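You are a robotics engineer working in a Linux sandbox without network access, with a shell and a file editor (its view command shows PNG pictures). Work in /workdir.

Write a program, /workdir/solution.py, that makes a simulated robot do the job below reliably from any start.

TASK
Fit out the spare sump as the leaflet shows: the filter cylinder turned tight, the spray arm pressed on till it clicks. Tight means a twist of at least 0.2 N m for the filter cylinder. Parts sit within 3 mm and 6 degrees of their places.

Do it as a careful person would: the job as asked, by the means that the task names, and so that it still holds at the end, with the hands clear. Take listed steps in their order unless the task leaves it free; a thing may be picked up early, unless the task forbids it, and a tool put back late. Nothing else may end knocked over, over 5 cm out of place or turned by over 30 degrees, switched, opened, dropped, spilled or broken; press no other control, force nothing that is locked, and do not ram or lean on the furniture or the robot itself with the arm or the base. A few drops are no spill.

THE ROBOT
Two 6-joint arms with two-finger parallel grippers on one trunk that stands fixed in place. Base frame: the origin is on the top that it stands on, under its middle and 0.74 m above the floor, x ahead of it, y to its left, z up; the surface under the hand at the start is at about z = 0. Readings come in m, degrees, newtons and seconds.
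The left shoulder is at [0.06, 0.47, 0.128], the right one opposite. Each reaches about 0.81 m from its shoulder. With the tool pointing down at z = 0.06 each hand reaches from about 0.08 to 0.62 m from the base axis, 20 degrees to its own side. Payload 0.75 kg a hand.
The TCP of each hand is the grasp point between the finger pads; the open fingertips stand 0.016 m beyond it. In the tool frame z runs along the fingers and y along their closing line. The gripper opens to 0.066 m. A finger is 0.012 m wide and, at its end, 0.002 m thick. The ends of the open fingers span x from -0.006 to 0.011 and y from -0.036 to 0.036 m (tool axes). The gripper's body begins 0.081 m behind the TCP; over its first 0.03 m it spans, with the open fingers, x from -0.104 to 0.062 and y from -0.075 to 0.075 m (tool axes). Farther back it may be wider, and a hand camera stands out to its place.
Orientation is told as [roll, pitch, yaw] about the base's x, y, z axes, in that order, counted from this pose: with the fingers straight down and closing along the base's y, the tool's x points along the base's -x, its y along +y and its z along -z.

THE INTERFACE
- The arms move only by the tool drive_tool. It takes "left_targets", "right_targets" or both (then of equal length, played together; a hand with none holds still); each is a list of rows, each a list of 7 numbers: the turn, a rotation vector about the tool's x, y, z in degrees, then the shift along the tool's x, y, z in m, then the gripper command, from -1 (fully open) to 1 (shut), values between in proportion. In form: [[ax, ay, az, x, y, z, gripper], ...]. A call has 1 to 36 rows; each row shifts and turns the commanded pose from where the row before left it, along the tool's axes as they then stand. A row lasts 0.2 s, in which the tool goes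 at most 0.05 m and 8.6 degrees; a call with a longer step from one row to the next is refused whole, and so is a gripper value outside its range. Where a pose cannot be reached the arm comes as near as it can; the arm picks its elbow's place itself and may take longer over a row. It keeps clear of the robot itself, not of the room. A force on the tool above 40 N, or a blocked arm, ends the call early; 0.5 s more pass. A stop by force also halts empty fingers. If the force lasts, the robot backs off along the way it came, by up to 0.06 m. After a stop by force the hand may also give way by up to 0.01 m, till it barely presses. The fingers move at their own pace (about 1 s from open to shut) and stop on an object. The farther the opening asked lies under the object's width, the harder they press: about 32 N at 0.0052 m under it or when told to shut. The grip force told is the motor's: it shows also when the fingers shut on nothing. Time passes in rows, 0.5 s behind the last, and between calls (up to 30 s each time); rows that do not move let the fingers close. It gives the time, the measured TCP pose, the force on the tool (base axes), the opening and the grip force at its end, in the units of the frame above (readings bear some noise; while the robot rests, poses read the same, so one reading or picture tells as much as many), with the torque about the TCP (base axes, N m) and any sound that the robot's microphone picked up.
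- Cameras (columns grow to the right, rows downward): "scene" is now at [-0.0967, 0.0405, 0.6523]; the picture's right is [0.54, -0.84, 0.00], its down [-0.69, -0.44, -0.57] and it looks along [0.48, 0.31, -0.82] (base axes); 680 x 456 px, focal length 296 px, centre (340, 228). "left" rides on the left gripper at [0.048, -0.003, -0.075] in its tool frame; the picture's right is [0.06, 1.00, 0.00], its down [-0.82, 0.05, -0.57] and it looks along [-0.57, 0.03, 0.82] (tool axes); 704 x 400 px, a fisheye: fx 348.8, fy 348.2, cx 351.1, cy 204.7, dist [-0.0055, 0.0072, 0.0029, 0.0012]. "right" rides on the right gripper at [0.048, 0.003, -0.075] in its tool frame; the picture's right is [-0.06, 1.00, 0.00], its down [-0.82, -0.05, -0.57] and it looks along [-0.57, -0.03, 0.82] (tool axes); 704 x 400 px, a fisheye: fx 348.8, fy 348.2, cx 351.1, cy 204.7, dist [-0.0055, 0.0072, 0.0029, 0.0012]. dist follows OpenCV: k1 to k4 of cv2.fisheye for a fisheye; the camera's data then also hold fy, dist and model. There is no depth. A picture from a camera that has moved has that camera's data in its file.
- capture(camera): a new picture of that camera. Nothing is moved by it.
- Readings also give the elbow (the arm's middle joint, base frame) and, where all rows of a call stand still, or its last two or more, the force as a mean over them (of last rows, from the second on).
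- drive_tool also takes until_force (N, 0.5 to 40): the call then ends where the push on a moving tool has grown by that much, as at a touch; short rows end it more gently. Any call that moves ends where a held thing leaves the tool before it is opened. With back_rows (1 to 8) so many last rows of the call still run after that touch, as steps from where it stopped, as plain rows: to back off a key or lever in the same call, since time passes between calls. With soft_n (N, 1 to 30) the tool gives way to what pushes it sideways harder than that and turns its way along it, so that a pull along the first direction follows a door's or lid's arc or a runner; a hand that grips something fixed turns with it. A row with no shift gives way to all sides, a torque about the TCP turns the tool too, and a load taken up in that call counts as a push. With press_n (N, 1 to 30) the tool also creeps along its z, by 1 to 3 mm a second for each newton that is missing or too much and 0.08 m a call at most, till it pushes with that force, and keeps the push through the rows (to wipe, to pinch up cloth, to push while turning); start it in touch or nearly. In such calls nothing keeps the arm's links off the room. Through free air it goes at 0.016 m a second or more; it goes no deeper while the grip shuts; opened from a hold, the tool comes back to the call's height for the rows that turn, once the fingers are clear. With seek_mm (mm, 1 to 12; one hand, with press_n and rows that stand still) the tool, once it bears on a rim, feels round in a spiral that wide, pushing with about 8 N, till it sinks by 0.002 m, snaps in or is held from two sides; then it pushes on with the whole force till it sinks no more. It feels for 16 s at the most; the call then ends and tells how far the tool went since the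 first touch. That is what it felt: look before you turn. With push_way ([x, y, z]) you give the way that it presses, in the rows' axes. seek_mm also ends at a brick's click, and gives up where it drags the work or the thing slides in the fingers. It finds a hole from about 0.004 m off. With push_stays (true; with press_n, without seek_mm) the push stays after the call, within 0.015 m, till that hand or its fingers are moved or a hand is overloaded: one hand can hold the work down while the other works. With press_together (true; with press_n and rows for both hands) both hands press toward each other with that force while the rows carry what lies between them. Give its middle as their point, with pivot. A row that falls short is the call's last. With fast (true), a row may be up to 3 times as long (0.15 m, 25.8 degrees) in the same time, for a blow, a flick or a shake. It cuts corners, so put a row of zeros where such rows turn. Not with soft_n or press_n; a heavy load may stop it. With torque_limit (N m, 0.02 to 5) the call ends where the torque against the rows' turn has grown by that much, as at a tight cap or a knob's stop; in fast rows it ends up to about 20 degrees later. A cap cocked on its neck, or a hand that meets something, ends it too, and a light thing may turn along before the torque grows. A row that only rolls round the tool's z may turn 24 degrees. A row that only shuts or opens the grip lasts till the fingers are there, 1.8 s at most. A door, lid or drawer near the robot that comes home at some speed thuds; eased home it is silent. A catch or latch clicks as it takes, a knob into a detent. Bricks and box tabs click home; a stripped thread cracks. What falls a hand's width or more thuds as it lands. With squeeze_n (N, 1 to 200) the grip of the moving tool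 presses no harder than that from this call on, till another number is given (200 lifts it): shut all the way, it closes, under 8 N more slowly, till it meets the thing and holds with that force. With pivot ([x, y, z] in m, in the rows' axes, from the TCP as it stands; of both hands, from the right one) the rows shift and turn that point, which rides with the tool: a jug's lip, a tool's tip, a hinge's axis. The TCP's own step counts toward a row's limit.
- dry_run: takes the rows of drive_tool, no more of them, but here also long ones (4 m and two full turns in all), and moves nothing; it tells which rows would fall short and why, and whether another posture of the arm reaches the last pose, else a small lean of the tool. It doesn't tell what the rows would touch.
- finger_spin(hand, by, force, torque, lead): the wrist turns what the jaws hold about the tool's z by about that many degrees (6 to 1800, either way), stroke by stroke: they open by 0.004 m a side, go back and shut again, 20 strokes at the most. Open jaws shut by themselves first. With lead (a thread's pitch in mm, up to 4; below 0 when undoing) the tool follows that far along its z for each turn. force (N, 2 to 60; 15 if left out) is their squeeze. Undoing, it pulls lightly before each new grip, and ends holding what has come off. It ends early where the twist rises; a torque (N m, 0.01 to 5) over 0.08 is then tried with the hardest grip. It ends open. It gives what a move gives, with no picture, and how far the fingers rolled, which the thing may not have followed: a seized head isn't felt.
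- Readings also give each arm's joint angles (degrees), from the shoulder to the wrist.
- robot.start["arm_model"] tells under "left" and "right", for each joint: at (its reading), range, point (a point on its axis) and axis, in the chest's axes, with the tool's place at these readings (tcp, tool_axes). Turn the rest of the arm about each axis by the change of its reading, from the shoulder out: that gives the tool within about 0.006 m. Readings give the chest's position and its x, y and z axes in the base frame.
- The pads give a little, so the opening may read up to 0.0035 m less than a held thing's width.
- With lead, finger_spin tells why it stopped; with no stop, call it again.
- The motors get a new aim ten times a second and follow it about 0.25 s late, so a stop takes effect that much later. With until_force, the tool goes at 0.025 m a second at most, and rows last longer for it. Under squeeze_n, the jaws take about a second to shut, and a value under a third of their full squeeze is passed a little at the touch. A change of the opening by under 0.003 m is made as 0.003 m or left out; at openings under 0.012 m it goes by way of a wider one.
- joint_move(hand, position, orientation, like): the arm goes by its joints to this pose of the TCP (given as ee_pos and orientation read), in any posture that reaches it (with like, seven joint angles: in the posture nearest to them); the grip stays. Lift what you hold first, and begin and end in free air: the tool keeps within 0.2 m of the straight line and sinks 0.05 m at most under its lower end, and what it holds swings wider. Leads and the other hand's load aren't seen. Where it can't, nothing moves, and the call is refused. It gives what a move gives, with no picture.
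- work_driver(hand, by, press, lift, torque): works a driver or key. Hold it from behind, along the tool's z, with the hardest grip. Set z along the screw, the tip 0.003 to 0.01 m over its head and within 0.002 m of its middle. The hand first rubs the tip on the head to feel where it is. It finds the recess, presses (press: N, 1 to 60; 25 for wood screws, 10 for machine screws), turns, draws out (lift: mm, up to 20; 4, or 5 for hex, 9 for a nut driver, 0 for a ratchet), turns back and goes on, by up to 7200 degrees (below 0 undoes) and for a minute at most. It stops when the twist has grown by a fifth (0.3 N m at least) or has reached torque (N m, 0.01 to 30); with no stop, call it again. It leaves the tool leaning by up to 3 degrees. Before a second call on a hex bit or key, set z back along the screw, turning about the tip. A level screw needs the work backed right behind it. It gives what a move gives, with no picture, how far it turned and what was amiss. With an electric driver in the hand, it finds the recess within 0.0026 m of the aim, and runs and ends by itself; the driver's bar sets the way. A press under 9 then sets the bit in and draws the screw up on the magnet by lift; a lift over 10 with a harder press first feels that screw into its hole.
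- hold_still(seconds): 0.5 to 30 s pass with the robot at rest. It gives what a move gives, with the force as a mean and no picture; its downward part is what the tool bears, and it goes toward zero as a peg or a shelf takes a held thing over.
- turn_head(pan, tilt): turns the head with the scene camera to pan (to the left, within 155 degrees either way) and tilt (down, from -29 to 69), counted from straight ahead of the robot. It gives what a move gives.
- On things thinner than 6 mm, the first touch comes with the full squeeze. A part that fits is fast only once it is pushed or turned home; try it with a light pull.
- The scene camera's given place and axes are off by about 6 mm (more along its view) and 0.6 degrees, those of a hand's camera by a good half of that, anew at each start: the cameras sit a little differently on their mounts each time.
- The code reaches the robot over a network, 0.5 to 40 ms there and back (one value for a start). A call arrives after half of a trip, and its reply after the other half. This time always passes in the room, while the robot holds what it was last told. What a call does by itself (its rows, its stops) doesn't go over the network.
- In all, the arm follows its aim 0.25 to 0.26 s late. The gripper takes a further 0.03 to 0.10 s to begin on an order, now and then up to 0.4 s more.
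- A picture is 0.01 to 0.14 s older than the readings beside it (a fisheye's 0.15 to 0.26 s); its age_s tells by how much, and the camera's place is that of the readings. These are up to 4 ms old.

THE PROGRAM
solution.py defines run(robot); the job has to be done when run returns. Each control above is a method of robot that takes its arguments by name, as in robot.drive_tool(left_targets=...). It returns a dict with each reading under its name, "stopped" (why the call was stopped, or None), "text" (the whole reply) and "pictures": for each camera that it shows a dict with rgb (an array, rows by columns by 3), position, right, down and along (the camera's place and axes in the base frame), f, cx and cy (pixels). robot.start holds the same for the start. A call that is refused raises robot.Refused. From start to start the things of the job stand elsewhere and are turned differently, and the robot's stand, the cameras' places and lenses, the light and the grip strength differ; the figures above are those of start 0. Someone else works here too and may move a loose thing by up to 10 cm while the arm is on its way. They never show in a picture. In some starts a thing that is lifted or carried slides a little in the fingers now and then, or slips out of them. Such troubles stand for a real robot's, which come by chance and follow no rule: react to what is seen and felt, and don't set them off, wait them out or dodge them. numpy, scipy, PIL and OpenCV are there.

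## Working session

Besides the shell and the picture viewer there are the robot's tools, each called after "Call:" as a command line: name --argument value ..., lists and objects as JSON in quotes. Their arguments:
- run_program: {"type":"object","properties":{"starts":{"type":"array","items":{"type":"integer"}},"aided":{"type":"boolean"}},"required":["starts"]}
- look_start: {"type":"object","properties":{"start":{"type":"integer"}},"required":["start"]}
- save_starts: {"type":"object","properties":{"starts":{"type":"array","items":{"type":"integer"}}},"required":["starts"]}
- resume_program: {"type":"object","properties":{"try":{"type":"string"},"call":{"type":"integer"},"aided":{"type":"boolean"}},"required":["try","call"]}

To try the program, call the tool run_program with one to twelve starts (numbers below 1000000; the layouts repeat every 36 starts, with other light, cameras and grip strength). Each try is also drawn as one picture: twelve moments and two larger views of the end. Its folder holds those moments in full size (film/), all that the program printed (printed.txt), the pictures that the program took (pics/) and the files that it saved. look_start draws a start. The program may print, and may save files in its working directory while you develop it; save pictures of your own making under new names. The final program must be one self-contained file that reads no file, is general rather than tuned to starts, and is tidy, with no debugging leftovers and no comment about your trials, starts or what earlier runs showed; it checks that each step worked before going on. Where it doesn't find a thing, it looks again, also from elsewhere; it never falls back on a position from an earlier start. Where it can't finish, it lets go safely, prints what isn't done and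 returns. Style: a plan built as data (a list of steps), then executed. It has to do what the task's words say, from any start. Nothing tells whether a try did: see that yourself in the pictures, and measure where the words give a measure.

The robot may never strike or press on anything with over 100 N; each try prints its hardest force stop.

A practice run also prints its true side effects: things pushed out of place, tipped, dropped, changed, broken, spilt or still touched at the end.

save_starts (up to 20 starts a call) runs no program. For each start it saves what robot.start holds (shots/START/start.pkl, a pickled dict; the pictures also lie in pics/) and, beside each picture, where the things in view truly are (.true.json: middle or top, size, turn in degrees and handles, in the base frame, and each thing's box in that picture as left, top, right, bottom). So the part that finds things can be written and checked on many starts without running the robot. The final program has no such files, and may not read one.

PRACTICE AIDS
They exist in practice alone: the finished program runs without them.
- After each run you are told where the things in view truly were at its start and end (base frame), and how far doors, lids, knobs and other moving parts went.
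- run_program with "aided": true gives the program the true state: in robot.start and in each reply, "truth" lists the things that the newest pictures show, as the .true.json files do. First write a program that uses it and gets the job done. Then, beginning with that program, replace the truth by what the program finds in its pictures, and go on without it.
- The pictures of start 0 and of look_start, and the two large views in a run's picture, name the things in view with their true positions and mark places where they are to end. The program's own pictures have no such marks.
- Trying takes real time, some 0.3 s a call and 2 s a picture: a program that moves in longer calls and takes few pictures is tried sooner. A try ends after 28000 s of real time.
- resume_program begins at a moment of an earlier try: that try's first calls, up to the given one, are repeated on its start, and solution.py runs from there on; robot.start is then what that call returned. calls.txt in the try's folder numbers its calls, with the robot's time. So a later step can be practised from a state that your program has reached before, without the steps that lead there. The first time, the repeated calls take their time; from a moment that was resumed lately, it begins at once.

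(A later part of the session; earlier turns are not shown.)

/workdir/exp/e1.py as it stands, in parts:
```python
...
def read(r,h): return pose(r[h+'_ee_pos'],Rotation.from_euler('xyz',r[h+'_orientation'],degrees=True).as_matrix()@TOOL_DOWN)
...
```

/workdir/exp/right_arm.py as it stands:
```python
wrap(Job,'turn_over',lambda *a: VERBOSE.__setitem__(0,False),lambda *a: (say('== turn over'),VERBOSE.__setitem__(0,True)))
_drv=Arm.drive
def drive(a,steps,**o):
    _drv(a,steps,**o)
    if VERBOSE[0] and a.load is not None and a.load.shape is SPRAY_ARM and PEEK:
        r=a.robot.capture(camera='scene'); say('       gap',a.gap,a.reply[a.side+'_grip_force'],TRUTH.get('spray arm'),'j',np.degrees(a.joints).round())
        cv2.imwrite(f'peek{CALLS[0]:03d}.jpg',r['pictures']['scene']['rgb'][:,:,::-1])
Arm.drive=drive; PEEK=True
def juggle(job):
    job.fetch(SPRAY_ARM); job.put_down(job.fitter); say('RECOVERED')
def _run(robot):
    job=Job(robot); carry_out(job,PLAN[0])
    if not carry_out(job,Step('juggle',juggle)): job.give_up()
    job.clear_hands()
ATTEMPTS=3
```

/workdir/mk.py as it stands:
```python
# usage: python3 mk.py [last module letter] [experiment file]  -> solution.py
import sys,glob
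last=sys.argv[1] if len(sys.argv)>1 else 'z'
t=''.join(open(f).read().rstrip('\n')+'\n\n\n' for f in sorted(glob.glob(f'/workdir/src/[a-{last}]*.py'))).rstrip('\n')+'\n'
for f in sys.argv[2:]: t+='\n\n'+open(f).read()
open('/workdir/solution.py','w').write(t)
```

```bash
cd /workdir && cat src/c_vision.py src/d_kin.py src/e_arm.py
```

```text
# ---------------------------------------------------------------- fitting shapes to pictures

UNTURNED = np.zeros((1, 3))


@dataclass
class Fit:
    pose: np.ndarray
    information: np.ndarray    # what the edges tell about a nudge of the pose
    support: float             # the share of the expected edges that was found
    count: int                 # how many edge points were found

    @property
    def good(self):
        return self.support > 0.45 and self.count >= 20


class View:
    """One picture, the camera's pose, and what is known to stand in the way."""

    def __init__(self, picture):
        axes = squared(np.array([picture["right"], picture["down"], picture["along"]]).T)
        self.camera = pose(picture["position"], axes)
        self.focal = np.array([picture["f"], picture.get("fy", picture["f"])])
        self.centre = np.array([picture["cx"], picture["cy"]]) - 0.5
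        self.fisheye = picture["dist"] if picture.get("model") == "fisheye" else None
        self.rgb = picture["rgb"].astype(np.float32)
        exposure = 110 / max(np.percentile(self.rgb.mean(2), 70), 20)
        planes = np.moveaxis(self.rgb @ CHANNELS.T * exposure, 2, 0).astype(np.float32)
        self.sharp = np.array([cv2.GaussianBlur(plane, (0, 0), 0.7) for plane in planes])
        soft = 1.0 if self.fisheye is None else 1.8
        self.soft = np.array([cv2.GaussianBlur(plane, (0, 0), soft) for plane in planes])
        self.usable = np.zeros(self.rgb.shape[:2], bool)
        self.usable[3:-3, 3:-3] = True

    def project(self, points):
        local = (np.asarray(points) - self.camera[:3, 3]) @ self.camera[:3, :3]
        if self.fisheye is None:
            return local[..., :2] / np.maximum(local[..., 2:], 1e-3) * self.focal + self.centre
        aside = np.hypot(local[..., 0], local[..., 1]) + 1e-12
        angle = np.arctan2(aside, local[..., 2])
        bent = angle * np.polyval([*self.fisheye[::-1], 1], np.minimum(angle, 1.6) ** 2)
        return local[..., :2] * (bent / aside)[..., None] * self.focal + self.centre

    def index(self, pixels):
        rows, columns = self.usable.shape
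        return (np.clip(np.rint(pixels[..., 1]), 0, rows - 1).astype(int),
                np.clip(np.rint(pixels[..., 0]), 0, columns - 1).astype(int))

    def cover(self, corners, margin):
        """Leave out the part of the picture that this convex body takes up."""
        ribs = np.linspace(corners[:, None], corners[None, :], 9).reshape(9, -1, 3)
        outline = np.clip(self.project(ribs), -3000, 3000).round().astype(np.int32)
        mask = np.zeros(self.usable.shape, np.uint8)
        count = len(corners)
        for a in range(count):
            for b in range(a):
                for c in range(b):
                    sides = [outline[:, i * count + j] for i, j in ((a, b), (b, c), (c, a))]
                    cv2.fillPoly(mask, [np.concatenate(sides)], 1)
        self.usable &= cv2.dilate(mask, np.ones((2 * margin + 1,) * 2, np.uint8)) == 0

    def shown_edges(self, shape, place, others):
        """The shape's edge points that nothing hides, with their pixels and outward normals."""
        edges = shape.toppled_edges if toppled(place) else shape.edges
        eye = carry(inverse(place), self.camera[:3, 3])
        facing = (unit((eye - edges["at"])[:, :2]) * edges["out"][:, :2]).sum(1)
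        side = np.sign(facing * (eye[2] - edges["at"][:, 2])) * (abs(facing) > 0.045)
        edges = edges[(edges["side"] == ALL) | (edges["side"] == side)]
        shown = np.ones(len(edges), bool)
        for solid in shape.solids:
            shown &= ~solid.hides(edges["at"], eye, -0.0006)
        for other, other_place in others:
            points = carry(inverse(other_place) @ place, edges["at"])
            eye = carry(inverse(other_place), self.camera[:3, 3])
            for solid in other.solids:
                hidden = solid.hides(points, eye, 0.0012)
                touching = solid.distance(points) < 0.0012
                shown &= ~np.where(touching, solid.hides(points, eye, -0.0006), hidden)
        edges = edges[shown]
        pixels, ahead, outside = (self.project(carry(place, edges["at"] + 1e-4 * step))
                                  for step in (0, edges["along"], edges["out"]))
        normals = unit(ahead - pixels)[:, ::-1] * (-1, 1)
        normals *= np.sign(((outside - pixels) * normals).sum(1))[:, None]
        return edges, pixels, normals

    def scores(self, shape, place, shifts, others=()):
        """How well the shape's outline matches the picture at each shift of its place."""
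        edges, _, normals = self.shown_edges(shape, place, others)
        signed = np.flatnonzero(edges["sign"] != EITHER)
        signed = signed[::max(1, len(signed) // 70)]
        edges, across = edges[signed], normals[signed] * (1.3 if self.fisheye is None else 2.5)
        pixels = self.project(carry(place, edges["at"]) + shifts[:, None])
        outer, inner = (self.soft[(edges["channel"], *self.index(pixels + way * across))]
                        for way in (1, -1))
        usable = self.usable[self.index(pixels)]
        match = np.clip(edges["sign"] * (outer - inner) / 20, -0.6, 1) * usable
        return match.sum(1) / (0.7 * usable.sum(1) + 0.3 * len(edges) + 4)

    def search(self, shape, place, reach, depth=0.0, turns=UNTURNED, others=()):
        """For each turn the best matching pose within reach and its score, the very best first."""
        middle = carry(place, UP * shape.height / 2)
        sight = middle - self.camera[:3, 3]
        stride = length(sight) / self.focal[0] * (1.2 if self.fisheye is None else 4)
        across = unit(np.cross(sight, self.camera[:3, 0]))
        ways = unit(np.array([np.cross(across, sight), across, sight])) if depth else np.eye(3)
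        shifts = grid(span(reach, stride), span(reach, stride), span(depth, 0.006)) @ ways
        found = []
        for axes in turn(turns):
            turned = pose(middle, axes) @ pose(-middle) @ place
            scores = self.scores(shape, turned, shifts, others)
            found.append((pose(shifts[scores.argmax()]) @ turned, scores.max()))
        return sorted(found, key=lambda item: -item[1])

    def find_edges(self, edges, pixels, normals, reach):
        """For each point: how far along its normal the nearest strong step lies, and its height."""
        steps = np.arange(-reach - 1.5, reach + 1.6, 0.5)
        channel = np.repeat(edges["channel"][:, None], len(steps), 1)
        profile = 0
        for aside in (-1.2, 0, 1.2):
            at = ((pixels + aside * normals[:, ::-1] * (-1, 1))[:, None]
                  + steps[:, None] * normals[:, None])
            profile = profile + map_coordinates(
                self.sharp, [channel, at[..., 1], at[..., 0]], order=1, mode="nearest") / 3
        slope, sign = profile[:, 2:] - profile[:, :-2], edges["sign"][:, None]
        slope = np.where(sign == EITHER, abs(slope), slope * sign)
        before, middle, after, steps = slope[:, :-2], slope[:, 1:-1], slope[:, 2:], steps[2:-2]
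        peaks = np.where((middle >= before) & (middle >= after), middle, 0)
        best = (np.sqrt(np.maximum(peaks, 0)) * np.exp(-0.8 * (steps / reach) ** 2)).argmax(1)
        before, height, after = (a[np.arange(len(best)), best] for a in (before, peaks, after))
        fraction = 0.25 * (before - after) / np.minimum(before - 2 * height + after, -1e-6)
        return steps[best] + np.clip(fraction, -0.25, 0.25), height

    def refine(self, shape, place, doubt, others=(), expected=None, reaches=(8, 6, 4, 3, 2, 2)):
        """Move the shape until its edges lie on those in the picture.

        doubt: the covariance of the nudge from the expected pose to the true one.
        """
        expected = place if expected is None else expected
        belief = np.linalg.inv(doubt)
        stiffness = belief / 4    # slack while the edges are being paired, taken up at the end
        spin = np.r_[0, 0, 0, place[:3, 2]] * (0 if shape.period and not toppled(place) else 1000)
        for reach in reaches:
            edges, pixels, normals = self.shown_edges(shape, place, others)
            usable = self.usable[self.index(pixels)]
            if reach > 3:
                usable &= edges["sign"] != EITHER
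            if usable.sum() < 8:
                return Fit(place, np.zeros((6, 6)), 0.0, 0)
            edges, pixels, normals = edges[usable], pixels[usable], normals[usable]
            distance, height = self.find_edges(edges, pixels, normals, reach)
            found = pixels + distance[:, None] * normals
            trust = np.clip((height - 1.2) / 5, 0, 1) * self.usable[self.index(found)]
            for _ in range(4):
                points = carry(place, edges["at"])
                pixels = self.project(points)
                miss = ((found - pixels) * normals).sum(1)
                slope = np.stack([((self.project(points + 1e-5 * axis) - pixels) * normals).sum(1)
                                  for axis in np.eye(3)], 1) / 1e-5
                slope = np.c_[slope, np.cross(points - place[:3, 3], slope)]
                weight = trust / (1 + (miss / (0.3 * reach)) ** 2) ** 2 / (0.4 * reach) ** 2
                information = slope.T @ (slope * weight[:, None])
                pull = slope.T @ (weight * miss) + stiffness @ offset(place, expected)
                held_back = information + stiffness + np.outer(spin, spin)
                place = nudged(place, np.linalg.solve(held_back, pull))
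        pull = (information + stiffness) @ offset(expected, place)
        place = nudged(expected, np.linalg.solve(information + belief, pull))
        tolerance = max(1.0, 0.0005 * np.median(length(slope[:, :3])))
        matched = (abs(miss) < tolerance) & (trust > 0.1)
        signed = edges["sign"] != EITHER
        return Fit(place, information, matched[signed].sum() / max(signed.sum(), 1), matched.sum())

    def confirm(self, shape, expected, rivals, doubt, others):
        """The pose fitted from the expected one, unless a rival start fits clearly better."""
        best = self.refine(shape, expected, doubt, others)
        to_beat = best.count * (1.15 if best.support < 0.7 else 1.4)
        for start, _ in rivals[:3]:
            fit = self.refine(shape, start, doubt, others, expected)
            if fit.support > 0.65 and fit.count > to_beat:
                best, to_beat = fit, fit.count
        return best.pose if best.good else None

    def find_askew(self, shape, guess, reach, turns, others):
        """The pose of a thing near the guess that doesn't rest as it was thought to, or None."""
        rough = self.search(shape, guess, reach, 0.012, turns, others)[:2]
        spot = upright(*carry(guess, UP * shape.height / 2)[:2], 0, yaw_of(guess))
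        for rest in shape.rests if shape.leans else []:
            headings = shape.headings(rest, 10 * DEG)
            rough += self.search(shape, spot @ rest, reach, 0.012, headings, others)[:1]
        leans = grid(span(20 * DEG, 10 * DEG), span(20 * DEG, 10 * DEG), [0.0])
        doubt = spread(*[0.01] * 3, *[10 * DEG] * 3)
        fits = [self.refine(shape, start, doubt, others) for place, _ in rough
                for start, _ in self.search(shape, place, 0.008, 0.012, leans, others)[:3]]
        fit = max(fits, key=lambda fit: fit.count * np.cos(shape.off_rest(fit.pose)) ** 4)
        return fit.pose if fit.good and fit.support > 0.7 else None
# ---------------------------------------------------------------- the arms' geometry

MOVING_JOINTS = [0, 1, 3, 4, 5, 6]
ELBOW = 2
TOOL_DOWN = np.diag([-1.0, 1.0, -1.0])
EASY_POSTURE = np.array([0, 10, 75, 0, 95, 0]) * DEG
LONGEST_REACH = 0.597    # from the shoulder to the wrist, with the elbow still bent
WRIST_BEHIND = 0.2


def hand_axes(yaw, tilt=0.0):
    """Fingers down, turned about the vertical, then tipped forward about their closing line."""
    return turn(UP * yaw) @ TOOL_DOWN @ turn((0, -tilt, 0))


class Linkage:
    """Forward and inverse kinematics of one arm."""

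    def __init__(self, start, side):
        model = start["arm_model"][side]
        chest = pose(start["chest position"], np.array(start["chest axes"]).T)
        self.home = np.radians(model["at"])[MOVING_JOINTS]
        self.limits = np.radians(model["range"])[MOVING_JOINTS]
        self.points = carry(chest, np.array(model["point"])[MOVING_JOINTS])
        self.axes = unit(np.array(model["axis"])[MOVING_JOINTS] @ chest[:3, :3].T)
        self.tool = chest @ pose(model["tcp"], squared(np.array(model["tool_axes"]).T))
        self.shoulder = self.points[1]

    def forward(self, joints):
        """The tool's pose, its nudge for a turn of each joint, and where the joints are."""
        link, links = np.eye(4), []
        for point, turned in zip(self.points, turn(self.axes * (joints - self.home)[:, None])):
            links.append(link)
            link = link @ pose(point - turned @ point, turned)
        tool, links = link @ self.tool, np.array(links)
        axes = (links[:, :3, :3] @ self.axes[..., None])[..., 0]
        points = (links[:, :3, :3] @ self.points[..., None])[..., 0] + links[:, :3, 3]
        return tool, np.c_[np.cross(axes, tool[:3, 3] - points), axes].T, points

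    def solve(self, target, joints):
        """The joint angles near the given ones that reach the target, or None."""
        for _ in range(25):
            tool, slope, _ = self.forward(joints)
            miss = offset(tool, target)
            if length(miss) < 1e-5:
                return joints
            step = slope.T @ np.linalg.solve(slope @ slope.T + 1e-5 * np.eye(6), miss)
            joints = joints + step * min(1, 0.5 / abs(step).max())
        return None

    def posture(self, target):
        """The elbow-up joint angles that reach the target well within their ranges, or None."""
        wrist = backed(target, WRIST_BEHIND)[:3, 3]
        if length(wrist - self.shoulder) > LONGEST_REACH:
            return None
        joints = EASY_POSTURE.copy()
        joints[0] = bearing(self.shoulder, wrist) * self.axes[0, 2]
        tool, slope, _ = self.forward(joints)
        joints[5] = offset(tool, target)[3:] @ slope[3:, 5]
        joints = self.solve(target, joints)
        if joints is None:
            return None
        joints = wrapped(joints)
        spare = np.minimum(joints - self.limits[:, 0], self.limits[:, 1] - joints)
        return joints if spare.min() > 8 * DEG and joints[ELBOW] > 25 * DEG else None
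# ---------------------------------------------------------------- moving an arm

WIDEST = 0.066
SHUT = 0.0
JITTER = np.array([0.05, 0.05, 0.08, 0.1, 0.1, 0.2]) * DEG
SLACK_DOUBT = np.array([1.2, 1.2, 1.2, 2.5, 2.0, 2.0]) * DEG
MODEL_DOUBT = spread(*[0.0013] * 3, *[0.4 * DEG] * 3)
IMPLAUSIBLE = 5.0 ** 2    # standard deviations, squared
PAD_MIDDLE = (0.003, 0, 0.008)
STRAINED = 22.0
TOUCH = 4.5    # newtons beyond the joints' friction


@dataclass
class Load:
    """What the fingers hold."""
    shape: Shape
    place: np.ndarray    # in the tool frame
    width: float


class Arm:
    """One arm with its gripper and camera. Poses are true ones, as well as they are known.

    The joints stand off their readings by a slack. It is estimated, together with the sump's
    place as this arm sees it, by a Kalman filter that every fitted picture feeds.
    """

    def __init__(self, robot, side):
        self.robot, self.side = robot, side
        self.linkage = Linkage(robot.start, side)
        self.slack = np.zeros(6)
        self.sump = None
        self.doubt = spread(*SLACK_DOUBT, 0.015, 0.015, 5 * DEG)
        self.heading = np.zeros(6)
        self.opening = WIDEST
        self.load = None
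        self.mounts = []
        self.drags = [1.5] * 5    # upward forces that were read on the way down through free air
        self.heard_click = False
        self.take_reading(robot.start)
        self.aim = self.told_tool    # the commanded pose

    def take_reading(self, reply):
        told = {key[len(self.side) + 1:]: value for key, value in reply.items()
                if key.startswith(self.side)}
        axes = Rotation.from_euler("xyz", told["orientation"], degrees=True).as_matrix()
        self.told_tool = pose(told["ee_pos"], axes @ TOOL_DOWN)
        joints = np.radians(told["joint angles"])[MOVING_JOINTS]
        finer = self.linkage.solve(self.told_tool, joints)
        self.told_joints = joints if finer is None else finer
        self.gap = told["finger_gap"]
        self.force, self.torque = np.array(told["ft_force"]), np.array(told["torque"])
        self.reply = reply
        self.heard_click |= bool(re.search(r"heard:.*(snap|click)", reply["text"]))

    @property
    def joints(self):
        return self.told_joints + self.slack

    @property
    def tool(self):
        return self.linkage.forward(self.joints)[0]

    def drive(self, steps, **options):
        """Play these steps, each a pose relative to the one before."""
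        grip = float(np.clip(1 - 2 * self.opening / WIDEST, -1, 1))
        rows = [[*np.degrees(turn_vector(step[:3, :3])).tolist(), *step[:3, 3].tolist(), grip]
                for step in steps]
        self.aim = reduce(np.matmul, steps, self.aim)
        for first in range(0, len(rows), 36):
            targets = {self.side + "_targets": rows[first:first + 36]}
            self.take_reading(self.robot.drive_tool(**targets, **options))
            if self.reply["stopped"]:
                self.aim, self.heading = self.told_tool, np.zeros(6)
                break
        self.check_load()
        if self.reply["stopped"] and not options:
            raise Trouble(f"the {self.side} arm was stopped ({self.reply['stopped']})")

    def check_load(self):
        if self.load is not None and self.gap < self.load.width - 0.005:
            name, self.load = self.load.shape.name, None
            raise Trouble(f"the {name} slipped out of the fingers")

    def follow(self, path):
        """Go through these close-set postures, each joint's aim leading it by its stiction."""
        joints = self.joints
        reach = length(self.tool[:2, 3] - self.linkage.shoulder[:2])
        stiction = np.array([0.26, 0.04 + 1.2 * reach, 0.28, 0.08, 0.12, 0.24]) * DEG
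        aims = []
        for ahead in (joints, *path):
            moving = abs(ahead - joints) > JITTER
            self.heading, joints = np.where(moving, np.sign(ahead - joints), self.heading), ahead
            aims.append(self.linkage.forward(joints - self.slack + self.heading * stiction)[0])
        self.drive([inverse(before) @ after for before, after in zip(aims, aims[1:])])

    def move(self, target, stride=0.02):
        """Take the tool to the target along a straight line."""
        start, path = self.tool, [self.joints]
        way = offset(start, target)
        count = max(length(way[:3]) / stride, length(way[3:]) / min(6 * DEG, 5 * stride))
        for share in np.linspace(0, 1, int(count) + 2)[1:]:
            path.append(self.linkage.solve(nudged(start, share * way), path[-1]))
            if path[-1] is None:
                raise Trouble(f"the {self.side} arm can't reach that far")
        self.follow(path[1:])

    def lift(self, height):
        """Raise the tool, drawing it in as far as the arm's reach asks for."""
        goal = raised(self.tool, height)
        *outward, rise = backed(goal, WRIST_BEHIND)[:3, 3] - self.linkage.shoulder
        beyond = max(0.0, length(outward) - np.sqrt(LONGEST_REACH ** 2 - rise ** 2))
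        self.move(pose(-beyond * unit(np.r_[outward, 0])) @ goal, 0.01)

    def sweep(self, corners, pace=1.0):
        """Close-set postures along straight lines in joint space, from the first corner on."""
        path = []
        for start, end in zip(corners, corners[1:]):
            way = self.linkage.forward((start + end) / 2)[1] @ (end - start)
            count = max(length(way[:3]) / 0.025, length(way[3:]) / (5.5 * DEG),
                        abs(end - start).max() / (5.5 * DEG))
            path.extend(np.linspace(start, end, int(count / pace) + 2)[1:])
        return path

    def settle(self, target, within=0.0007):
        """Correct the hand's pose until the readings say that it has arrived."""
        def miss():
            way = offset(self.tool, target)
            return max(length(way[:2]), abs(way[2]) / 2, length(way[3:]) / 15)

        unstrained = self.aim
        for _ in range(8):
            if miss() > within and length(self.force) < STRAINED:
                self.move(target, 0.01)
        if miss() > 0.004 or (miss() > within and length(self.force) > STRAINED):
            self.go_back(unstrained)
            raise Trouble(f"something is in the {self.side} hand's way")

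    def lower(self, line, floor, step=0.004, leeway=0.0):
        """Go down this pose's vertical to the floor; True if the hand bears on something first.

        leeway: how far it lets itself be led off the line.
        """
        for _ in range(int((self.tool[2, 3] - floor) / step * 2) + 4):
            aside = (self.tool[:3, 3] - line[:3, 3]) * (1, 1, 0)
            target = pose(aside * min(1.0, leeway / (length(aside) + 1e-9))) @ line
            target[2, 3] = max(self.tool[2, 3] - step, floor - 0.001)
            self.move(target, 0.002)
            if self.force[2] > np.median(self.drags[-9:]) + TOUCH or length(self.force) > STRAINED:
                return True
            self.drags.append(self.force[2])
            if self.tool[2, 3] < floor:
                return False
        return True

    def go_back(self, aim):
        """Return to a pose that was commanded before, which also takes all strain off the arm."""
        way = offset(np.eye(4), inverse(self.aim) @ aim)
        count = int(max(length(way[:3]) / 0.005, length(way[3:]) / (3 * DEG))) + 1
        poses = [nudged(np.eye(4), way * share) for share in np.linspace(0, 1, count + 1)]
        before = self.joints
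        self.drive([inverse(first) @ second for first, second in zip(poses, poses[1:])])
        moved = self.joints - before
        self.heading = np.sign(moved) * (abs(moved) > JITTER)

    def set_opening(self, opening):
        self.opening = opening
        self.drive([np.eye(4)] * 3)

    def release(self):
        """Open the fingers just clear of what they hold; gives the pose at which it is left."""
        load, self.load = self.load, None
        place = self.tool @ load.place
        self.set_opening(min(WIDEST, load.width + 0.012))
        return place

    def room_taken(self, joints, gap, load):
        """Points on the hand, its load and the forearm at this posture, with their radii."""
        tool, _, axles = self.linkage.forward(joints)
        points = [HAND_POINTS, finger_points(gap)]
        if load is not None:
            points.append(carry(load.place, load.shape.corners))
        points = carry(tool, np.concatenate(points))
        forearm = np.linspace(axles[ELBOW], axles[4], 12)[4:]
        return np.r_[points, forearm], np.r_[np.zeros(len(points)), [FOREARM_RADIUS] * len(forearm)]

    def picture(self):
        """A view from the hand's camera, taken at rest."""
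        self.take_reading(self.robot.hold_still(seconds=0.5))
        self.check_load()
        view = View(self.robot.capture(camera=self.side)["pictures"][self.side])
        if self.load is None and len(self.mounts) < 4:
            self.find_mount(view)
        view.camera = self.tool @ self.mount
        for piece in FINGER_PIECES:
            for way in (1, -1):
                view.cover(carry(self.tool, (piece + (0, self.gap / 2, 0)) * (1, way, 1)), 4)
        return view

    def find_mount(self, view):
        """Note where the camera truly sits on the hand, from how it sees the open fingers."""
        fingers = finger_shape(self.gap)
        place, _ = view.search(fingers, self.told_tool, 0.012, 0.018)[0]
        fit = view.refine(fingers, place, spread(*[0.005] * 3, *[0.35 * DEG] * 3),
                          expected=self.told_tool)
        if fit.good:
            self.mounts.append(inverse(fit.pose) @ view.camera)
        elif not self.mounts:
            raise Trouble(f"the {self.side} camera doesn't show the fingers")

    @property
    def mount(self):
        first = self.mounts[0]
        return nudged(first, np.median([offset(first, mount) for mount in self.mounts], 0))

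    def sighting(self, place, fixed):
        """How the seen pose of a thing depends on the filter's state, and its covariance."""
        tool, slope, _ = self.linkage.forward(self.joints)
        lever = shifted_nudge(place[:3, 3] - tool[:3, 3])
        link = np.c_[-lever @ slope, ON_TABLE * fixed]
        doubt = link @ self.doubt @ link.T + lever @ MODEL_DOUBT @ lever.T
        if not fixed:
            doubt += ON_TABLE @ spread(0.02, 0.02, 0.3) @ ON_TABLE.T
        return link, doubt

    def learn(self, view, fit, expected, fixed):
        """Feed a fit to the filter; gives the fitted pose as the corrected arm sees it."""
        link, doubt = self.sighting(expected, fixed)
        gain = self.doubt @ link.T @ np.linalg.inv(doubt)
        left_over = np.linalg.inv(fit.information + np.linalg.inv(doubt))
        change = gain @ offset(expected, fit.pose)
        self.doubt = self.doubt - gain @ (doubt - left_over) @ gain.T
        self.slack = self.slack + change[:6]
        if self.sump is not None:
            self.sump = nudged(self.sump, ON_TABLE @ change[6:])
        seen = inverse(view.camera) @ fit.pose
        view.camera = self.tool @ self.mount
        return view.camera @ seen

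    def locate(self, view, shape, guess, reach, others, turns=UNTURNED):
        """The pose of the sump or of a thing that rests on the table near the guess, or None."""
        fixed = shape is SUMP
        blur = np.sqrt(self.sighting(guess, fixed)[1][2, 2])
        depth, fits = 2 * blur * (blur > 0.003), []
        for start, _ in view.search(shape, guess, reach, depth, turns, others)[:5]:
            expected = guess if fixed else slid(guess, start)
            doubt = self.sighting(expected, fixed)[1]
            fits.append((view.refine(shape, start, doubt, others, expected), expected))
        fit, expected = max(fits, key=lambda item: item[0].count)
        way, doubt = offset(expected, fit.pose), self.sighting(expected, fixed)[1]
        if not fit.good or (not fixed and way @ np.linalg.solve(doubt, way) > IMPLAUSIBLE):
            return None
        place = self.learn(view, fit, expected, fixed)
        if not shape.period:
            place = place @ upright(0, 0, 0, -yaw_of(inverse(guess) @ place))
        return place

    def measure_load(self, view, others):
        """Where the load sits in the tool frame, as far as it can slide between flat pads."""
        shape, tool = self.load.shape, self.tool
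        expected = tool @ self.load.place
        lever = expected[:3, 3] - carry(tool, PAD_MIDDLE)
        to_base = shifted_nudge(lever) @ np.kron(np.eye(2), tool[:3, :3])
        doubt = to_base @ spread(0.003, 0.0005, 0.003, 0.5 * DEG, 6 * DEG, DEG) @ to_base.T
        swings = tool[:3, 1] * span(30 * DEG, 5 * DEG)[:, None]
        rivals = view.search(shape, expected, 0.016, 0.006, swings, others)
        seen = view.confirm(shape, expected, rivals, doubt, others)
        return None if seen is None else inverse(tool) @ seen
```

```bash
cd /workdir && ls runs/036_start20 | head -30; wc -l runs/036_start20/calls.txt; head -3 runs/036_start20/calls.txt | cut -c1-200; echo ...; sed -n '245,290p' runs/036_start20/calls.txt | cut -c1-140; cat runs/036_start20/log.txt | cut -c1-200 | tail -30
```

```text
calls.txt
d000.jpg
d001.jpg
d002.jpg
d003.jpg
d004.jpg
d005.jpg
d006.jpg
d007.jpg
film.png
fits.pkl
log.txt
printed.txt
scene1.pkl
solution.py
279 runs/036_start20/calls.txt
1 3.0 s drive_tool
2 4.3 s drive_tool
3 5.7 s turn_head
...
245 632.6 s hold_still
246 633.9 s drive_tool
247 634.9 s drive_tool
248 642.7 s drive_tool
249 644.2 s drive_tool
250 645.3 s turn_head
251 646.3 s hold_still
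252 647.3 s turn_head
253 648.4 s hold_still
254 648.4 s capture
255 681.5 s drive_tool
256 682.6 s hold_still
257 682.6 s capture
258 689.4 s drive_tool
259 690.4 s hold_still
260 690.4 s capture
261 696.2 s drive_tool
262 697.2 s hold_still
263 697.2 s capture
264 704.2 s drive_tool
265 705.2 s hold_still
266 705.3 s capture
267 706.5 s drive_tool
268 707.5 s hold_still
269 707.5 s capture
270 715.6 s drive_tool
271 717.2 s drive_tool
272 718.2 s hold_still
273 718.2 s capture
274 723.0 s drive_tool
275 724.0 s hold_still
276 724.0 s capture
277 729.5 s drive_tool
278 730.6 s hold_still
279 730.6 s capture
 #3 SURVEY [('leaf', 406, -310, 2), ('leaf', 508, 215, 0), ('sump', 313, 221, -90), ('scre', 376, 444, -78), ('cyli', 357, -100, 0), ('bask', 399, 572, -158), ('ring', 154, 29, 0)]
  #3 route left n13 to [284. 249. 220.] worst 0.0
     arrived [-0.3  2.2 -4.7  1.3  0.   0.5] F [-1.1  0.4 -0.8]
    d0 #6 sump 0.98 n196 [-4.  19.1  0.7 -0.2  2.7 -0.3] 
      -> [325.3 237.    0.4] z[0.1 0. ] yaw-91.2 slack [ 0.7  0.2  0.1 -2.  -2.   0. ]
  #6 route left n11 to [287. 228. 200.] worst 0.0
     arrived [-1.7  0.3 -0.9 -0.1  0.1 -0.3] F [-1.4  1.9 -1. ]
    d1 #9 sump 0.98 n192 [-0.2 -0.7  0.3 -0.1  0.2 -0.1] 
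      -> [326.2 237.    0.1] z[0.1 0. ] yaw-90.9 slack [ 0.7  0.3  0.1 -2.1 -2.1  0.3]
  #9 route left n23 to [331. 277. 190.] worst 0.0
     arrived [ 3.3 -1.8  2.9 -0.4 -0.4  0.1] F [ 0.7 -0.7  2. ]
    d2 #12 sump 0.95 n187 [-0.1  0.6 -0.4  0.   0.   0.1] 
      -> [326.  237.9  -0.2] z[ 0. -0.] yaw-90.7 slack [ 0.8  0.2  0.2 -2.1 -2.1  0.5]
TRUTH (12, [0.386, 0.052, 0.013], 43.0, 180)
cost 0.13 0 0.033770252976914134
  #12 route left n29 to [386.  52. 130.] worst 0.0
     arrived [-1.1  1.2 -3.6  0.7  0.2 -0.2] F [-4.4  5.6 -1.3]
cost 0.08 0 0.07129082657023762
  #15 route left n2 to [386.  52.  80.] worst 0.1
     arrived [ 0.4 -1.3  1.  -0.2 -0.2  0.1] F [0.  0.2 1.6]
cost 0.08 90 inf
cost 0.08 180 0.07204909602258361
  #18 route left n41 to [386.  52.  80.] worst 0.1
     arrived [ 1.4 -1.   4.  -0.2 -0.2 -0.3] F [ 0.7 -0.5  1.5]
cost 0.13 -90 0.054641566155716664
  #22 route left n20 to [386.  52. 130.] worst 0.1
     arrived [ 0.5  0.6 -0.8 -0.3 -0.   0.2] F [ 5.3 -7.2  0.7]
cost 0.055 0 0.11749403919501496
  #25 route left n24 to [386.  52.  55.] worst 0.1
     arrived [-1.1  1.7  1.3  0.3  0.3  0.3] F [-0.7 -0.6  1.5]
```

```bash
cd /workdir && python3 mk.py z exp/trace.py exp/resumed.py exp/right_arm.py && python3 -c "import ast;ast.parse(open('solution.py').read())" && echo ok
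```

```text
ok
```

Call:
resume_program --try "036_start20" --call 251 --aided true

```text
start 20: the program ran to its end; ended at 875 s after 108 calls; force stops 1, the hardest at 58 N; side effects: sump basket on the floor; sump arm was dropped, not set down; picture: runs/038_start20/film.png
truly, at the start (base frame, m): flat filter screen middle [0.385, 0.46, 0.011], turned -78.0 degrees; bearing ring middle [0.157, 0.038, 0.006], turned -113.0 degrees; strainer basket middle [0.448, -0.029, 0.028], turned -149.0 degrees; short spray arm middle [0.36, 0.077, 0.013], turned -1.0 degrees; filter cylinder middle [0.361, -0.089, 0.034], turned -89.0 degrees; thumb nut middle [0.26, -0.359, 0.124], turned -90.0 degrees; pump housing middle [0.246, -0.305, 0.111], turned -90.0 degrees; new impeller middle [0.26, -0.305, 0.099], turned -90.0 degrees; thumb nut middle [0.26, -0.251, 0.124], turned -90.0 degrees; leaflet middle [0.616, 0.225, 0.133], turned -89.0 degrees; scaled impeller middle [0.245, -0.45, 0.012], turned -70.0 degrees; leaflet middle [0.514, -0.305, 0.133], turned -90.0 degrees; blue handwheel middle [0.406, 0.622, 0.008], turned -90.0 degrees; green handwheel middle [0.32, 0.622, 0.008], turned -56.0 degrees; red handwheel middle [0.492, 0.622, 0.008], turned -73.0 degrees
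truly, at the end (base frame, m): flat filter screen middle [0.385, 0.46, 0.011], turned -78.0 degrees; bearing ring middle [0.166, 0.039, 0.006], turned -102.0 degrees; short spray arm middle [0.095, 0.236, 0.013], turned -119.0 degrees; filter cylinder middle [0.362, -0.095, 0.034], turned -89.0 degrees; thumb nut middle [0.26, -0.359, 0.124], turned -90.0 degrees; scaled impeller middle [0.245, -0.45, 0.012], turned -70.0 degrees; pump housing middle [0.246, -0.305, 0.111], turned -90.0 degrees; green handwheel middle [0.32, 0.622, 0.008], turned -56.0 degrees; chrome cover middle [0.305, 0.707, 0.011], turned 90.0 degrees; blue handwheel middle [0.406, 0.622, 0.008], turned -90.0 degrees; thumb nut middle [0.26, -0.251, 0.124], turned -90.0 degrees; chrome cover middle [0.385, 0.71, 0.011], turned 90.0 degrees; red handwheel middle [0.492, 0.622, 0.008], turned -73.0 degrees; chrome cover middle [0.465, 0.707, 0.011], turned 90.0 degrees; leaflet middle [0.514, -0.305, 0.133], turned -90.0 degrees; stem cap middle [0.24, 0.865, 0.008], turned 90.0 degrees
Trouble as I try to juggle: the spray arm slipped out of the fingers.
Trouble as I try to juggle: the spray arm slipped out of the fingers.
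```

```bash
cd /workdir && cut -c1-220 runs/038_start20/log.txt | tail -100; ls runs/038_start20
```

```text
    #35 drive 24 [259.1 540.7 293.5] z[ 0.1 -1.4] yaw-160.0 F [ 2.4 -0.3  2.1] [0.02 0.06 0.06]
     arrived [-0.9  0.7 -6.5 -1.4 -0.1  0. ] F [ 2.4 -0.3  2.1]
 #38 SURVEY [('leaf', 515, 226, 0), ('leaf', 416, -297, 1), ('sump', 322, 230, -90), ('scre', 388, 452, -72), ('arm', 41, 129, -72), ('cyli', 364, -90, 0), ('bask', 406, 581, -160), ('ring', 175, 40, 0)]
 #38 HOLD spray arm left direct=False w0.029 z0.008 yaw-72 tilt-0 cost24.2 at [ 41.2 129.2  26. ] z[-0. -0.] yaw-72.0
  #38 route left n23 to [ 19. 198. 126.] worst 0.0
    #39 drive 23 [ 22.4 199.4 123.4] z[0.5 0.9] yaw108.2 F [ 1.3 -0.3  1.8] [-0.01 -0.05 -0.05]
     arrived [ 3.4  1.7 -2.6  0.9 -0.5  0.2] F [ 1.3 -0.3  1.8]
    d7 #41 pray arm 0.50 n82 [ 0.6  1.2  1.8 -0.1  0.  -1.5]  T([0.031, 0.131, 0.013], -72.0, 180)
      -> [ 36.9 133.6  27.3] z[-0.  -0.1] yaw-76.9 slack [ 0.7 -0.   0.5 -1.9 -2.2  0.3]
== #41 82s take spray arm
    #42 drive 3 [ 18.7 203.1  77.5] z[-0.  -0.2] yaw103.2 F [-0.1  0.2  1.4] [0.04 0.01 0.03]
    d8 #44 pray arm 0.53 n88 [-0.2 -0.   1.8 -0.1  0.1 -1.4]  T([0.031, 0.131, 0.013], -72.0, 180)
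      -> [ 36.8 134.2  27.5] z[-0.  -0.1] yaw-78.3 slack [ 0.7 -0.1  0.6 -1.9 -2.2  0.4]
    #45 drive 2 [ 20.9 204.9  53.4] z[-0.1 -0.3] yaw101.7 F [-1.1  0.   1.3] [0.03 0.05 0.06]
    d9 #47 pray arm 0.65 n107 [-0.2  2.3  2.1 -0.3  0.1 -0.1]  T([0.031, 0.131, 0.013], -72.0, 180)
      -> [ 36.8 135.2  27.9] z[-0.1 -0.2] yaw-78.4 slack [ 0.7 -0.2  0.7 -2.  -2.2  0.4]
    #48 drive 1 [ 22.3 204.5  52.4] z[-0.4 -0.5] yaw101.0 F [-1.  -2.2  0.2] [ 0.08  0.   -0.02]
    #49 drive 1 [ 23.2 206.8  51.7] z[ 0.1 -0.1] yaw102.0 F [ 0.5 -2.1 -0.4] [-0.02 -0.01 -0.02]
    #50 drive 1 [ 21.9 207.   52. ] z[0.  0.1] yaw101.6 F [ 0.6  0.6 -1.7] [-0.02 -0.03  0.06]
    #51 drive 1 [ 22.7 205.   52.8] z[-0.3 -0.3] yaw101.3 F [-0.3  0.  -1.8] [ 0.04 -0.03  0.  ]
    #52 drive 1 [ 22.5 204.5  52.3] z[-0.3 -0.6] yaw102.0 F [-0.6 -3.  -0.6] [-0.02  0.04 -0.03]
    #53 drive 1 [ 22.6 206.9  52.4] z[-0.2 -0.1] yaw102.0 F [-0.4 -3.6 -0.8] [-0.03  0.02  0.07]
    #54 drive 1 [ 22.4 206.3  52.6] z[-0.  -0.2] yaw101.1 F [ 0.  -1.2 -2.2] [0.04 0.   0.06]
   #54 settle(7) [ 0.1  0.5 -0.   0.  -0.1 -0.5]
    #55 drive 3 [ 21.7 204.8  39.1] z[ 0.  -0.4] yaw101.1 F [0.  0.2 0.8] [-0.05 -0.02 -0.03]
    #56 drive 3 [ 21.8 205.3  27.9] z[-0.  -0.4] yaw101.6 F [-0.8 -0.7  2.5] [ 0.04  0.   -0.05]
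   #56 settle(0) [-0.5 -0.4  0.3 -0.1 -0.1 -0.1]
    #57 drive 3 [ 22.5 206.2  26.3] z[-0.2 -0. ] yaw102.0 F [-0.5  0.2  0.2] [-0.04  0.02  0.03]
   #57 open 0.0 0.0311 F [-0.5  0.2  0.2] [-0.04  0.02  0.03] [ 22.5 206.2  26.3] z[-0.2 -0. ] yaw102.0
    d10 #59 pray arm 0.81 n111 [ 1.   0.4  0.5 -0.1  0.   0.3]  T([0.032, 0.131, 0.013], -77.0, 180)
      -> [ 37.8 135.7  28.3] z[-0.1 -0.3] yaw-78.0 slack [ 0.7 -0.2  0.7 -2.  -2.2  0.4]
    #60 drive 6 [ 23.6 207.7  75.8] z[0.  0.5] yaw102.2 F [ 0.   0.3 -3.6] [-0.02 -0.01  0.03]
       gap 0.0311 4.2 (61, [0.033, 0.135, 0.043], -77.0, 163) j [ 98.  -9. 131.   0.  59.  20.]
== turn over
  #61 route left n24 to [130.  76. 340.] worst 0.2
  #62 stopped in row 10 (left hand): the held thing left the tool; the commanded pose is now the measured one []
!! Trouble as I try to juggle: the spray arm slipped out of the fingers.
== #62 83s recover
  #62 route left n22 to [260. 540. 300.] worst 0.0
    #63 drive 22 [259.9 538.4 294.5] z[-1.3 -1.1] yaw-160.2 F [-1.3 -0.6 -2.1] [-0.03 -0.07  0.05]
     arrived [-0.1 -1.6 -5.5 -1.1  1.3 -0.2] F [-1.3 -0.6 -2.1]
 #66 SURVEY [('leaf', 512, 229, 0), ('leaf', 409, -294, 2), ('sump', 318, 236, -90), ('scre', 384, 460, -78), ('arm', 113, 313, 26), ('cyli', 360, -83, 0), ('bask', 405, 586, -154), ('ring', 169, 45, 0)]
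 #66 HOLD spray arm left direct=True w0.0483 z0.012 yaw46 tilt12 cost0.8 at [112.9 312.9   0. ] z[0. 0.] yaw26.0
  #66 route left n25 to [ 99. 299. 118.] worst 0.0
    #67 drive 25 [103.7 302.1 117. ] z[9.  9.5] yaw-134.0 F [ 0.7 -0.6  1.4] [ 0.05  0.02 -0.02]
     arrived [ 4.3  3.2 -1.2  0.9 -0.7 -0. ] F [ 0.7 -0.6  1.4]
    d11 #69 pray arm 0.93 n106 [ 0.9  1.2 -1.4 -0.3  0.3 -0.6]  T([0.11, 0.314, 0.013], -154.0, 0)
      -> [116.1 318.   -1. ] z[0.2 0.3] yaw25.4 slack [ 0.7 -0.1  0.6 -2.  -2.1  0.3]
== #69 117s take spray arm
    #70 drive 3 [109.3 311.4  68.9] z[8.3 8.3] yaw-134.7 F [-1.2 -1.   1.3] [ 0.03 -0.01  0.03]
    d12 #72 pray arm 0.88 n105 [-0.2  0.2 -1.1 -0.3  0.4 -0.1]  T([0.11, 0.314, 0.013], -154.0, 0)
      -> [116.  318.   -0.9] z[0.3 0.3] yaw25.3 slack [ 0.7 -0.   0.5 -2.  -2.   0.4]
    #73 drive 2 [112.3 314.5  45.3] z[8.1 8.3] yaw-134.9 F [-0.8 -1.4  0.9] [ 0.04  0.04 -0.02]
    d13 #75 pray arm 0.84 n98 [-0.1 -0.1 -0.7 -0.2  0.4  0.1]  T([0.11, 0.314, 0.013], -154.0, 0)
      -> [116.  317.9  -0.6] z[0.3 0.2] yaw25.5 slack [ 0.8 -0.   0.5 -2.1 -2.   0.5]
    #76 drive 1 [113.4 316.5  43.1] z[8.  8.4] yaw-134.4 F [-0.9 -1.7  0.4] [0.02 0.   0.05]
    #77 drive 1 [114.  316.7  43.7] z[8.  8.6] yaw-134.5 F [-0.7  3.1 -1.2] [-0.08 -0.05  0.07]
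    #78 drive 1 [113.4 315.2  43.9] z[7.9 8.2] yaw-134.6 F [-0.1  0.7 -0.8] [ 0.06 -0.01  0.05]
   #78 settle(3) [-0.1 -0.1 -0.4 -0.1  0.2 -0. ]
    #79 drive 3 [115.7 314.5  32.2] z[8.  7.9] yaw-134.1 F [-0.6 -0.6  1.7] [ 0.05  0.03 -0.02]
    #80 drive 4 [117.3 319.2  19.7] z[7.8 8.4] yaw-134.2 F [-1.5  0.1  1.5] [0.02 0.03 0.03]
   #80 settle(0) [ 0.2  0.3 -0.1  0.1  0.2  0.4]
    #81 drive 3 [118.4 319.5  19.4] z[8.1 8.4] yaw-134.2 F [-0.1  0.1  4.9] [0.01 0.01 0.  ]
   #81 open 0.0 0.0491 F [-0.1  0.1  4.9] [0.01 0.01 0.  ] [118.4 319.5  19.4] z[8.1 8.4] yaw-134.2
    d14 #83 pray arm 0.82 n80 [-0.7 -0.3  0.1  0.1  0.1 -0.1]  T([0.111, 0.314, 0.013], -154.0, 0)
      -> [116.3 317.5  -0.5] z[0.4 0.1] yaw25.5 slack [ 0.8 -0.   0.5 -2.1 -2.   0.6]
    #84 drive 6 [118.  321.3  67.7] z[7.9 8.9] yaw-134.1 F [ 0.3  0.1 -2.9] [-0.03 -0.04 -0.02]
       gap 0.0491 3.9 (85, [0.11, 0.315, 0.062], -154.0, 1) j [ 80. -24. 147. -10.  65. 131.]
== #85 118s put_down
 SPOT [100. 240.   0.] z[0. 0.] yaw60.0
  #85 route left n7 to [100. 243.  60.] worst 0.1
    #86 drive 7 [ 98.7 244.   61.2] z[ 2.2 11.6] yaw-100.4 F [-0.6  2.9 -0.6] [-0.01  0.   -0.07]
       gap 0.0491 4.0 (87, [0.092, 0.237, 0.054], -120.0, 0) j [ 83.  -6. 132.  -4.  65. 165.]
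     arrived [-1.7  1.2  1.3 -0.1  0.1 -0.8] F [-0.6  2.9 -0.6]
    d15 #89 pray arm 0.76 n73 [-0.1  0.1 -0.1  0.1  0.1  0. ]  T([0.092, 0.237, 0.054], -120.0, 0)
    load slide [-0.1  0.1  0.2 -0.1 -0.1  0. ] gap 0.0491
    #90 drive 4 [100.7 241.   35.2] z[ 2.2 11.6] yaw-99.4 F [ 0.1 -0.8  0.2] [ 0.04 -0.01 -0.03]
       gap 0.0491 3.3 (91, [0.095, 0.234, 0.028], -119.0, 0) j [ 83.  -2. 134.  -4.  60. 166.]
    #92 drive 2 [101.5 240.9  32.1] z[ 2.3 11.8] yaw-99.1 F [-0.5 -0.8 -0.1] [0.05 0.05 0.01]
       gap 0.0491 3.6 (93, [0.095, 0.234, 0.025], -119.0, 1) j [ 83.  -2. 134.  -4.  59. 166.]
    #94 drive 2 [101.5 240.6  29.4] z[ 2.4 11.4] yaw-99.4 F [-0.3 -0.3  1.8] [0.03 0.02 0.03]
       gap 0.0491 3.6 (95, [0.095, 0.234, 0.022], -119.0, 1) j [ 83.  -1. 134.  -4.  58. 166.]
    #96 drive 2 [100.3 241.3  25.3] z[ 2.1 11.9] yaw-100.1 F [-1.2  0.1  0. ] [ 0.   -0.05 -0.01]
       gap 0.0491 3.4 (97, [0.094, 0.235, 0.018], -120.0, 0) j [ 83.  -1. 135.  -4.  58. 165.]
    #98 drive 2 [100.8 241.5  23.2] z[ 2.2 11.6] yaw-99.3 F [ 0.2 -0.1  1.2] [ 0.04  0.04 -0.04]
       gap 0.0491 3.1 (99, [0.095, 0.235, 0.016], -119.0, 0) j [ 83.  -1. 135.  -4.  57. 166.]
    #100 drive 2 [100.8 241.1  20.7] z[ 2.2 11.6] yaw-99.4 F [-0.4 -0.7  2.9] [ 0.04  0.08 -0.03]
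       gap 0.0491 3.1 (101, [0.095, 0.235, 0.013], -119.0, 0) j [ 83.  -0. 135.  -4.  56. 166.]
    #102 drive 2 [101.  240.8  19.3] z[ 2.2 11.6] yaw-99.5 F [-1.8  1.7  9.1] [ 0.06  0.14 -0.08]
       gap 0.0491 4.4 (103, [0.095, 0.235, 0.013], -119.0, 0) j [ 83.   0. 135.  -4.  56. 166.]
   #103 lower 35>5 True 29:2 25:0 23:1 21:3 19:9 F [-1.8  1.7  9.1] off [ 0.6 -2. ] foot -0.6  T([0.095, 0.235, 0.013], -119.0, 0)
    #104 drive 2 [100.6 241.9  19.4] z[ 2.1 11.9] yaw-99.3 F [ 0.4 -0.2 -1.1] [-0.05  0.   -0.04]
       gap 0.0491 4.1 (105, [0.095, 0.236, 0.013], -119.0, 0) j [ 83.   0. 135.  -4.  56. 166.]
    #106 drive 3 [101.7 242.3  19.4] z[ 2.4 12.1] yaw-99.3 F [ 0.5 -0.7 -0.6] [-0.05  0.05 -0.05]
   #106 open 0.0611 0.0612 F [ 0.5 -0.7 -0.6] [-0.05  0.05 -0.05] [101.7 242.3  19.4] z[ 2.4 12.1] yaw-99.3
    #107 drive 7 [ 98.  228.6  83.6] z[ 2.4 12.6] yaw-99.1 F [ 0.2  0.2 -3.6] [-0.05 -0.06 -0.07]
RECOVERED
  #107 route left n31 to [260. 540. 300.] worst 0.0
    #108 drive 31 [262.9 537.5 295.4] z[-1.1 -1.6] yaw-160.3 F [-0.1 -1.9 -1.7] [ 0.01 -0.06  0.05]
     arrived [ 2.9 -2.5 -4.6 -1.6  1.1 -0.3] F [-0.1 -1.9 -1.7]
calls.txt
d000.jpg
d001.jpg
d002.jpg
d003.jpg
d004.jpg
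d005.jpg
d006.jpg
d007.jpg
d008.jpg
d009.jpg
d010.jpg
d011.jpg
d012.jpg
d013.jpg
d014.jpg
d015.jpg
film
film.png
fits.pkl
log.txt
peek033.jpg
peek061.jpg
peek085.jpg
peek087.jpg
peek091.jpg
peek093.jpg
peek095.jpg
peek097.jpg
peek099.jpg
peek101.jpg
peek103.jpg
peek105.jpg
pics
printed.txt
scene1.pkl
scene10.pkl
scene11.pkl
scene12.pkl
scene13.pkl
scene14.pkl
scene15.pkl
scene2.pkl
scene3.pkl
scene4.pkl
scene5.pkl
scene6.pkl
scene7.pkl
scene8.pkl
scene9.pkl
solution.py
```

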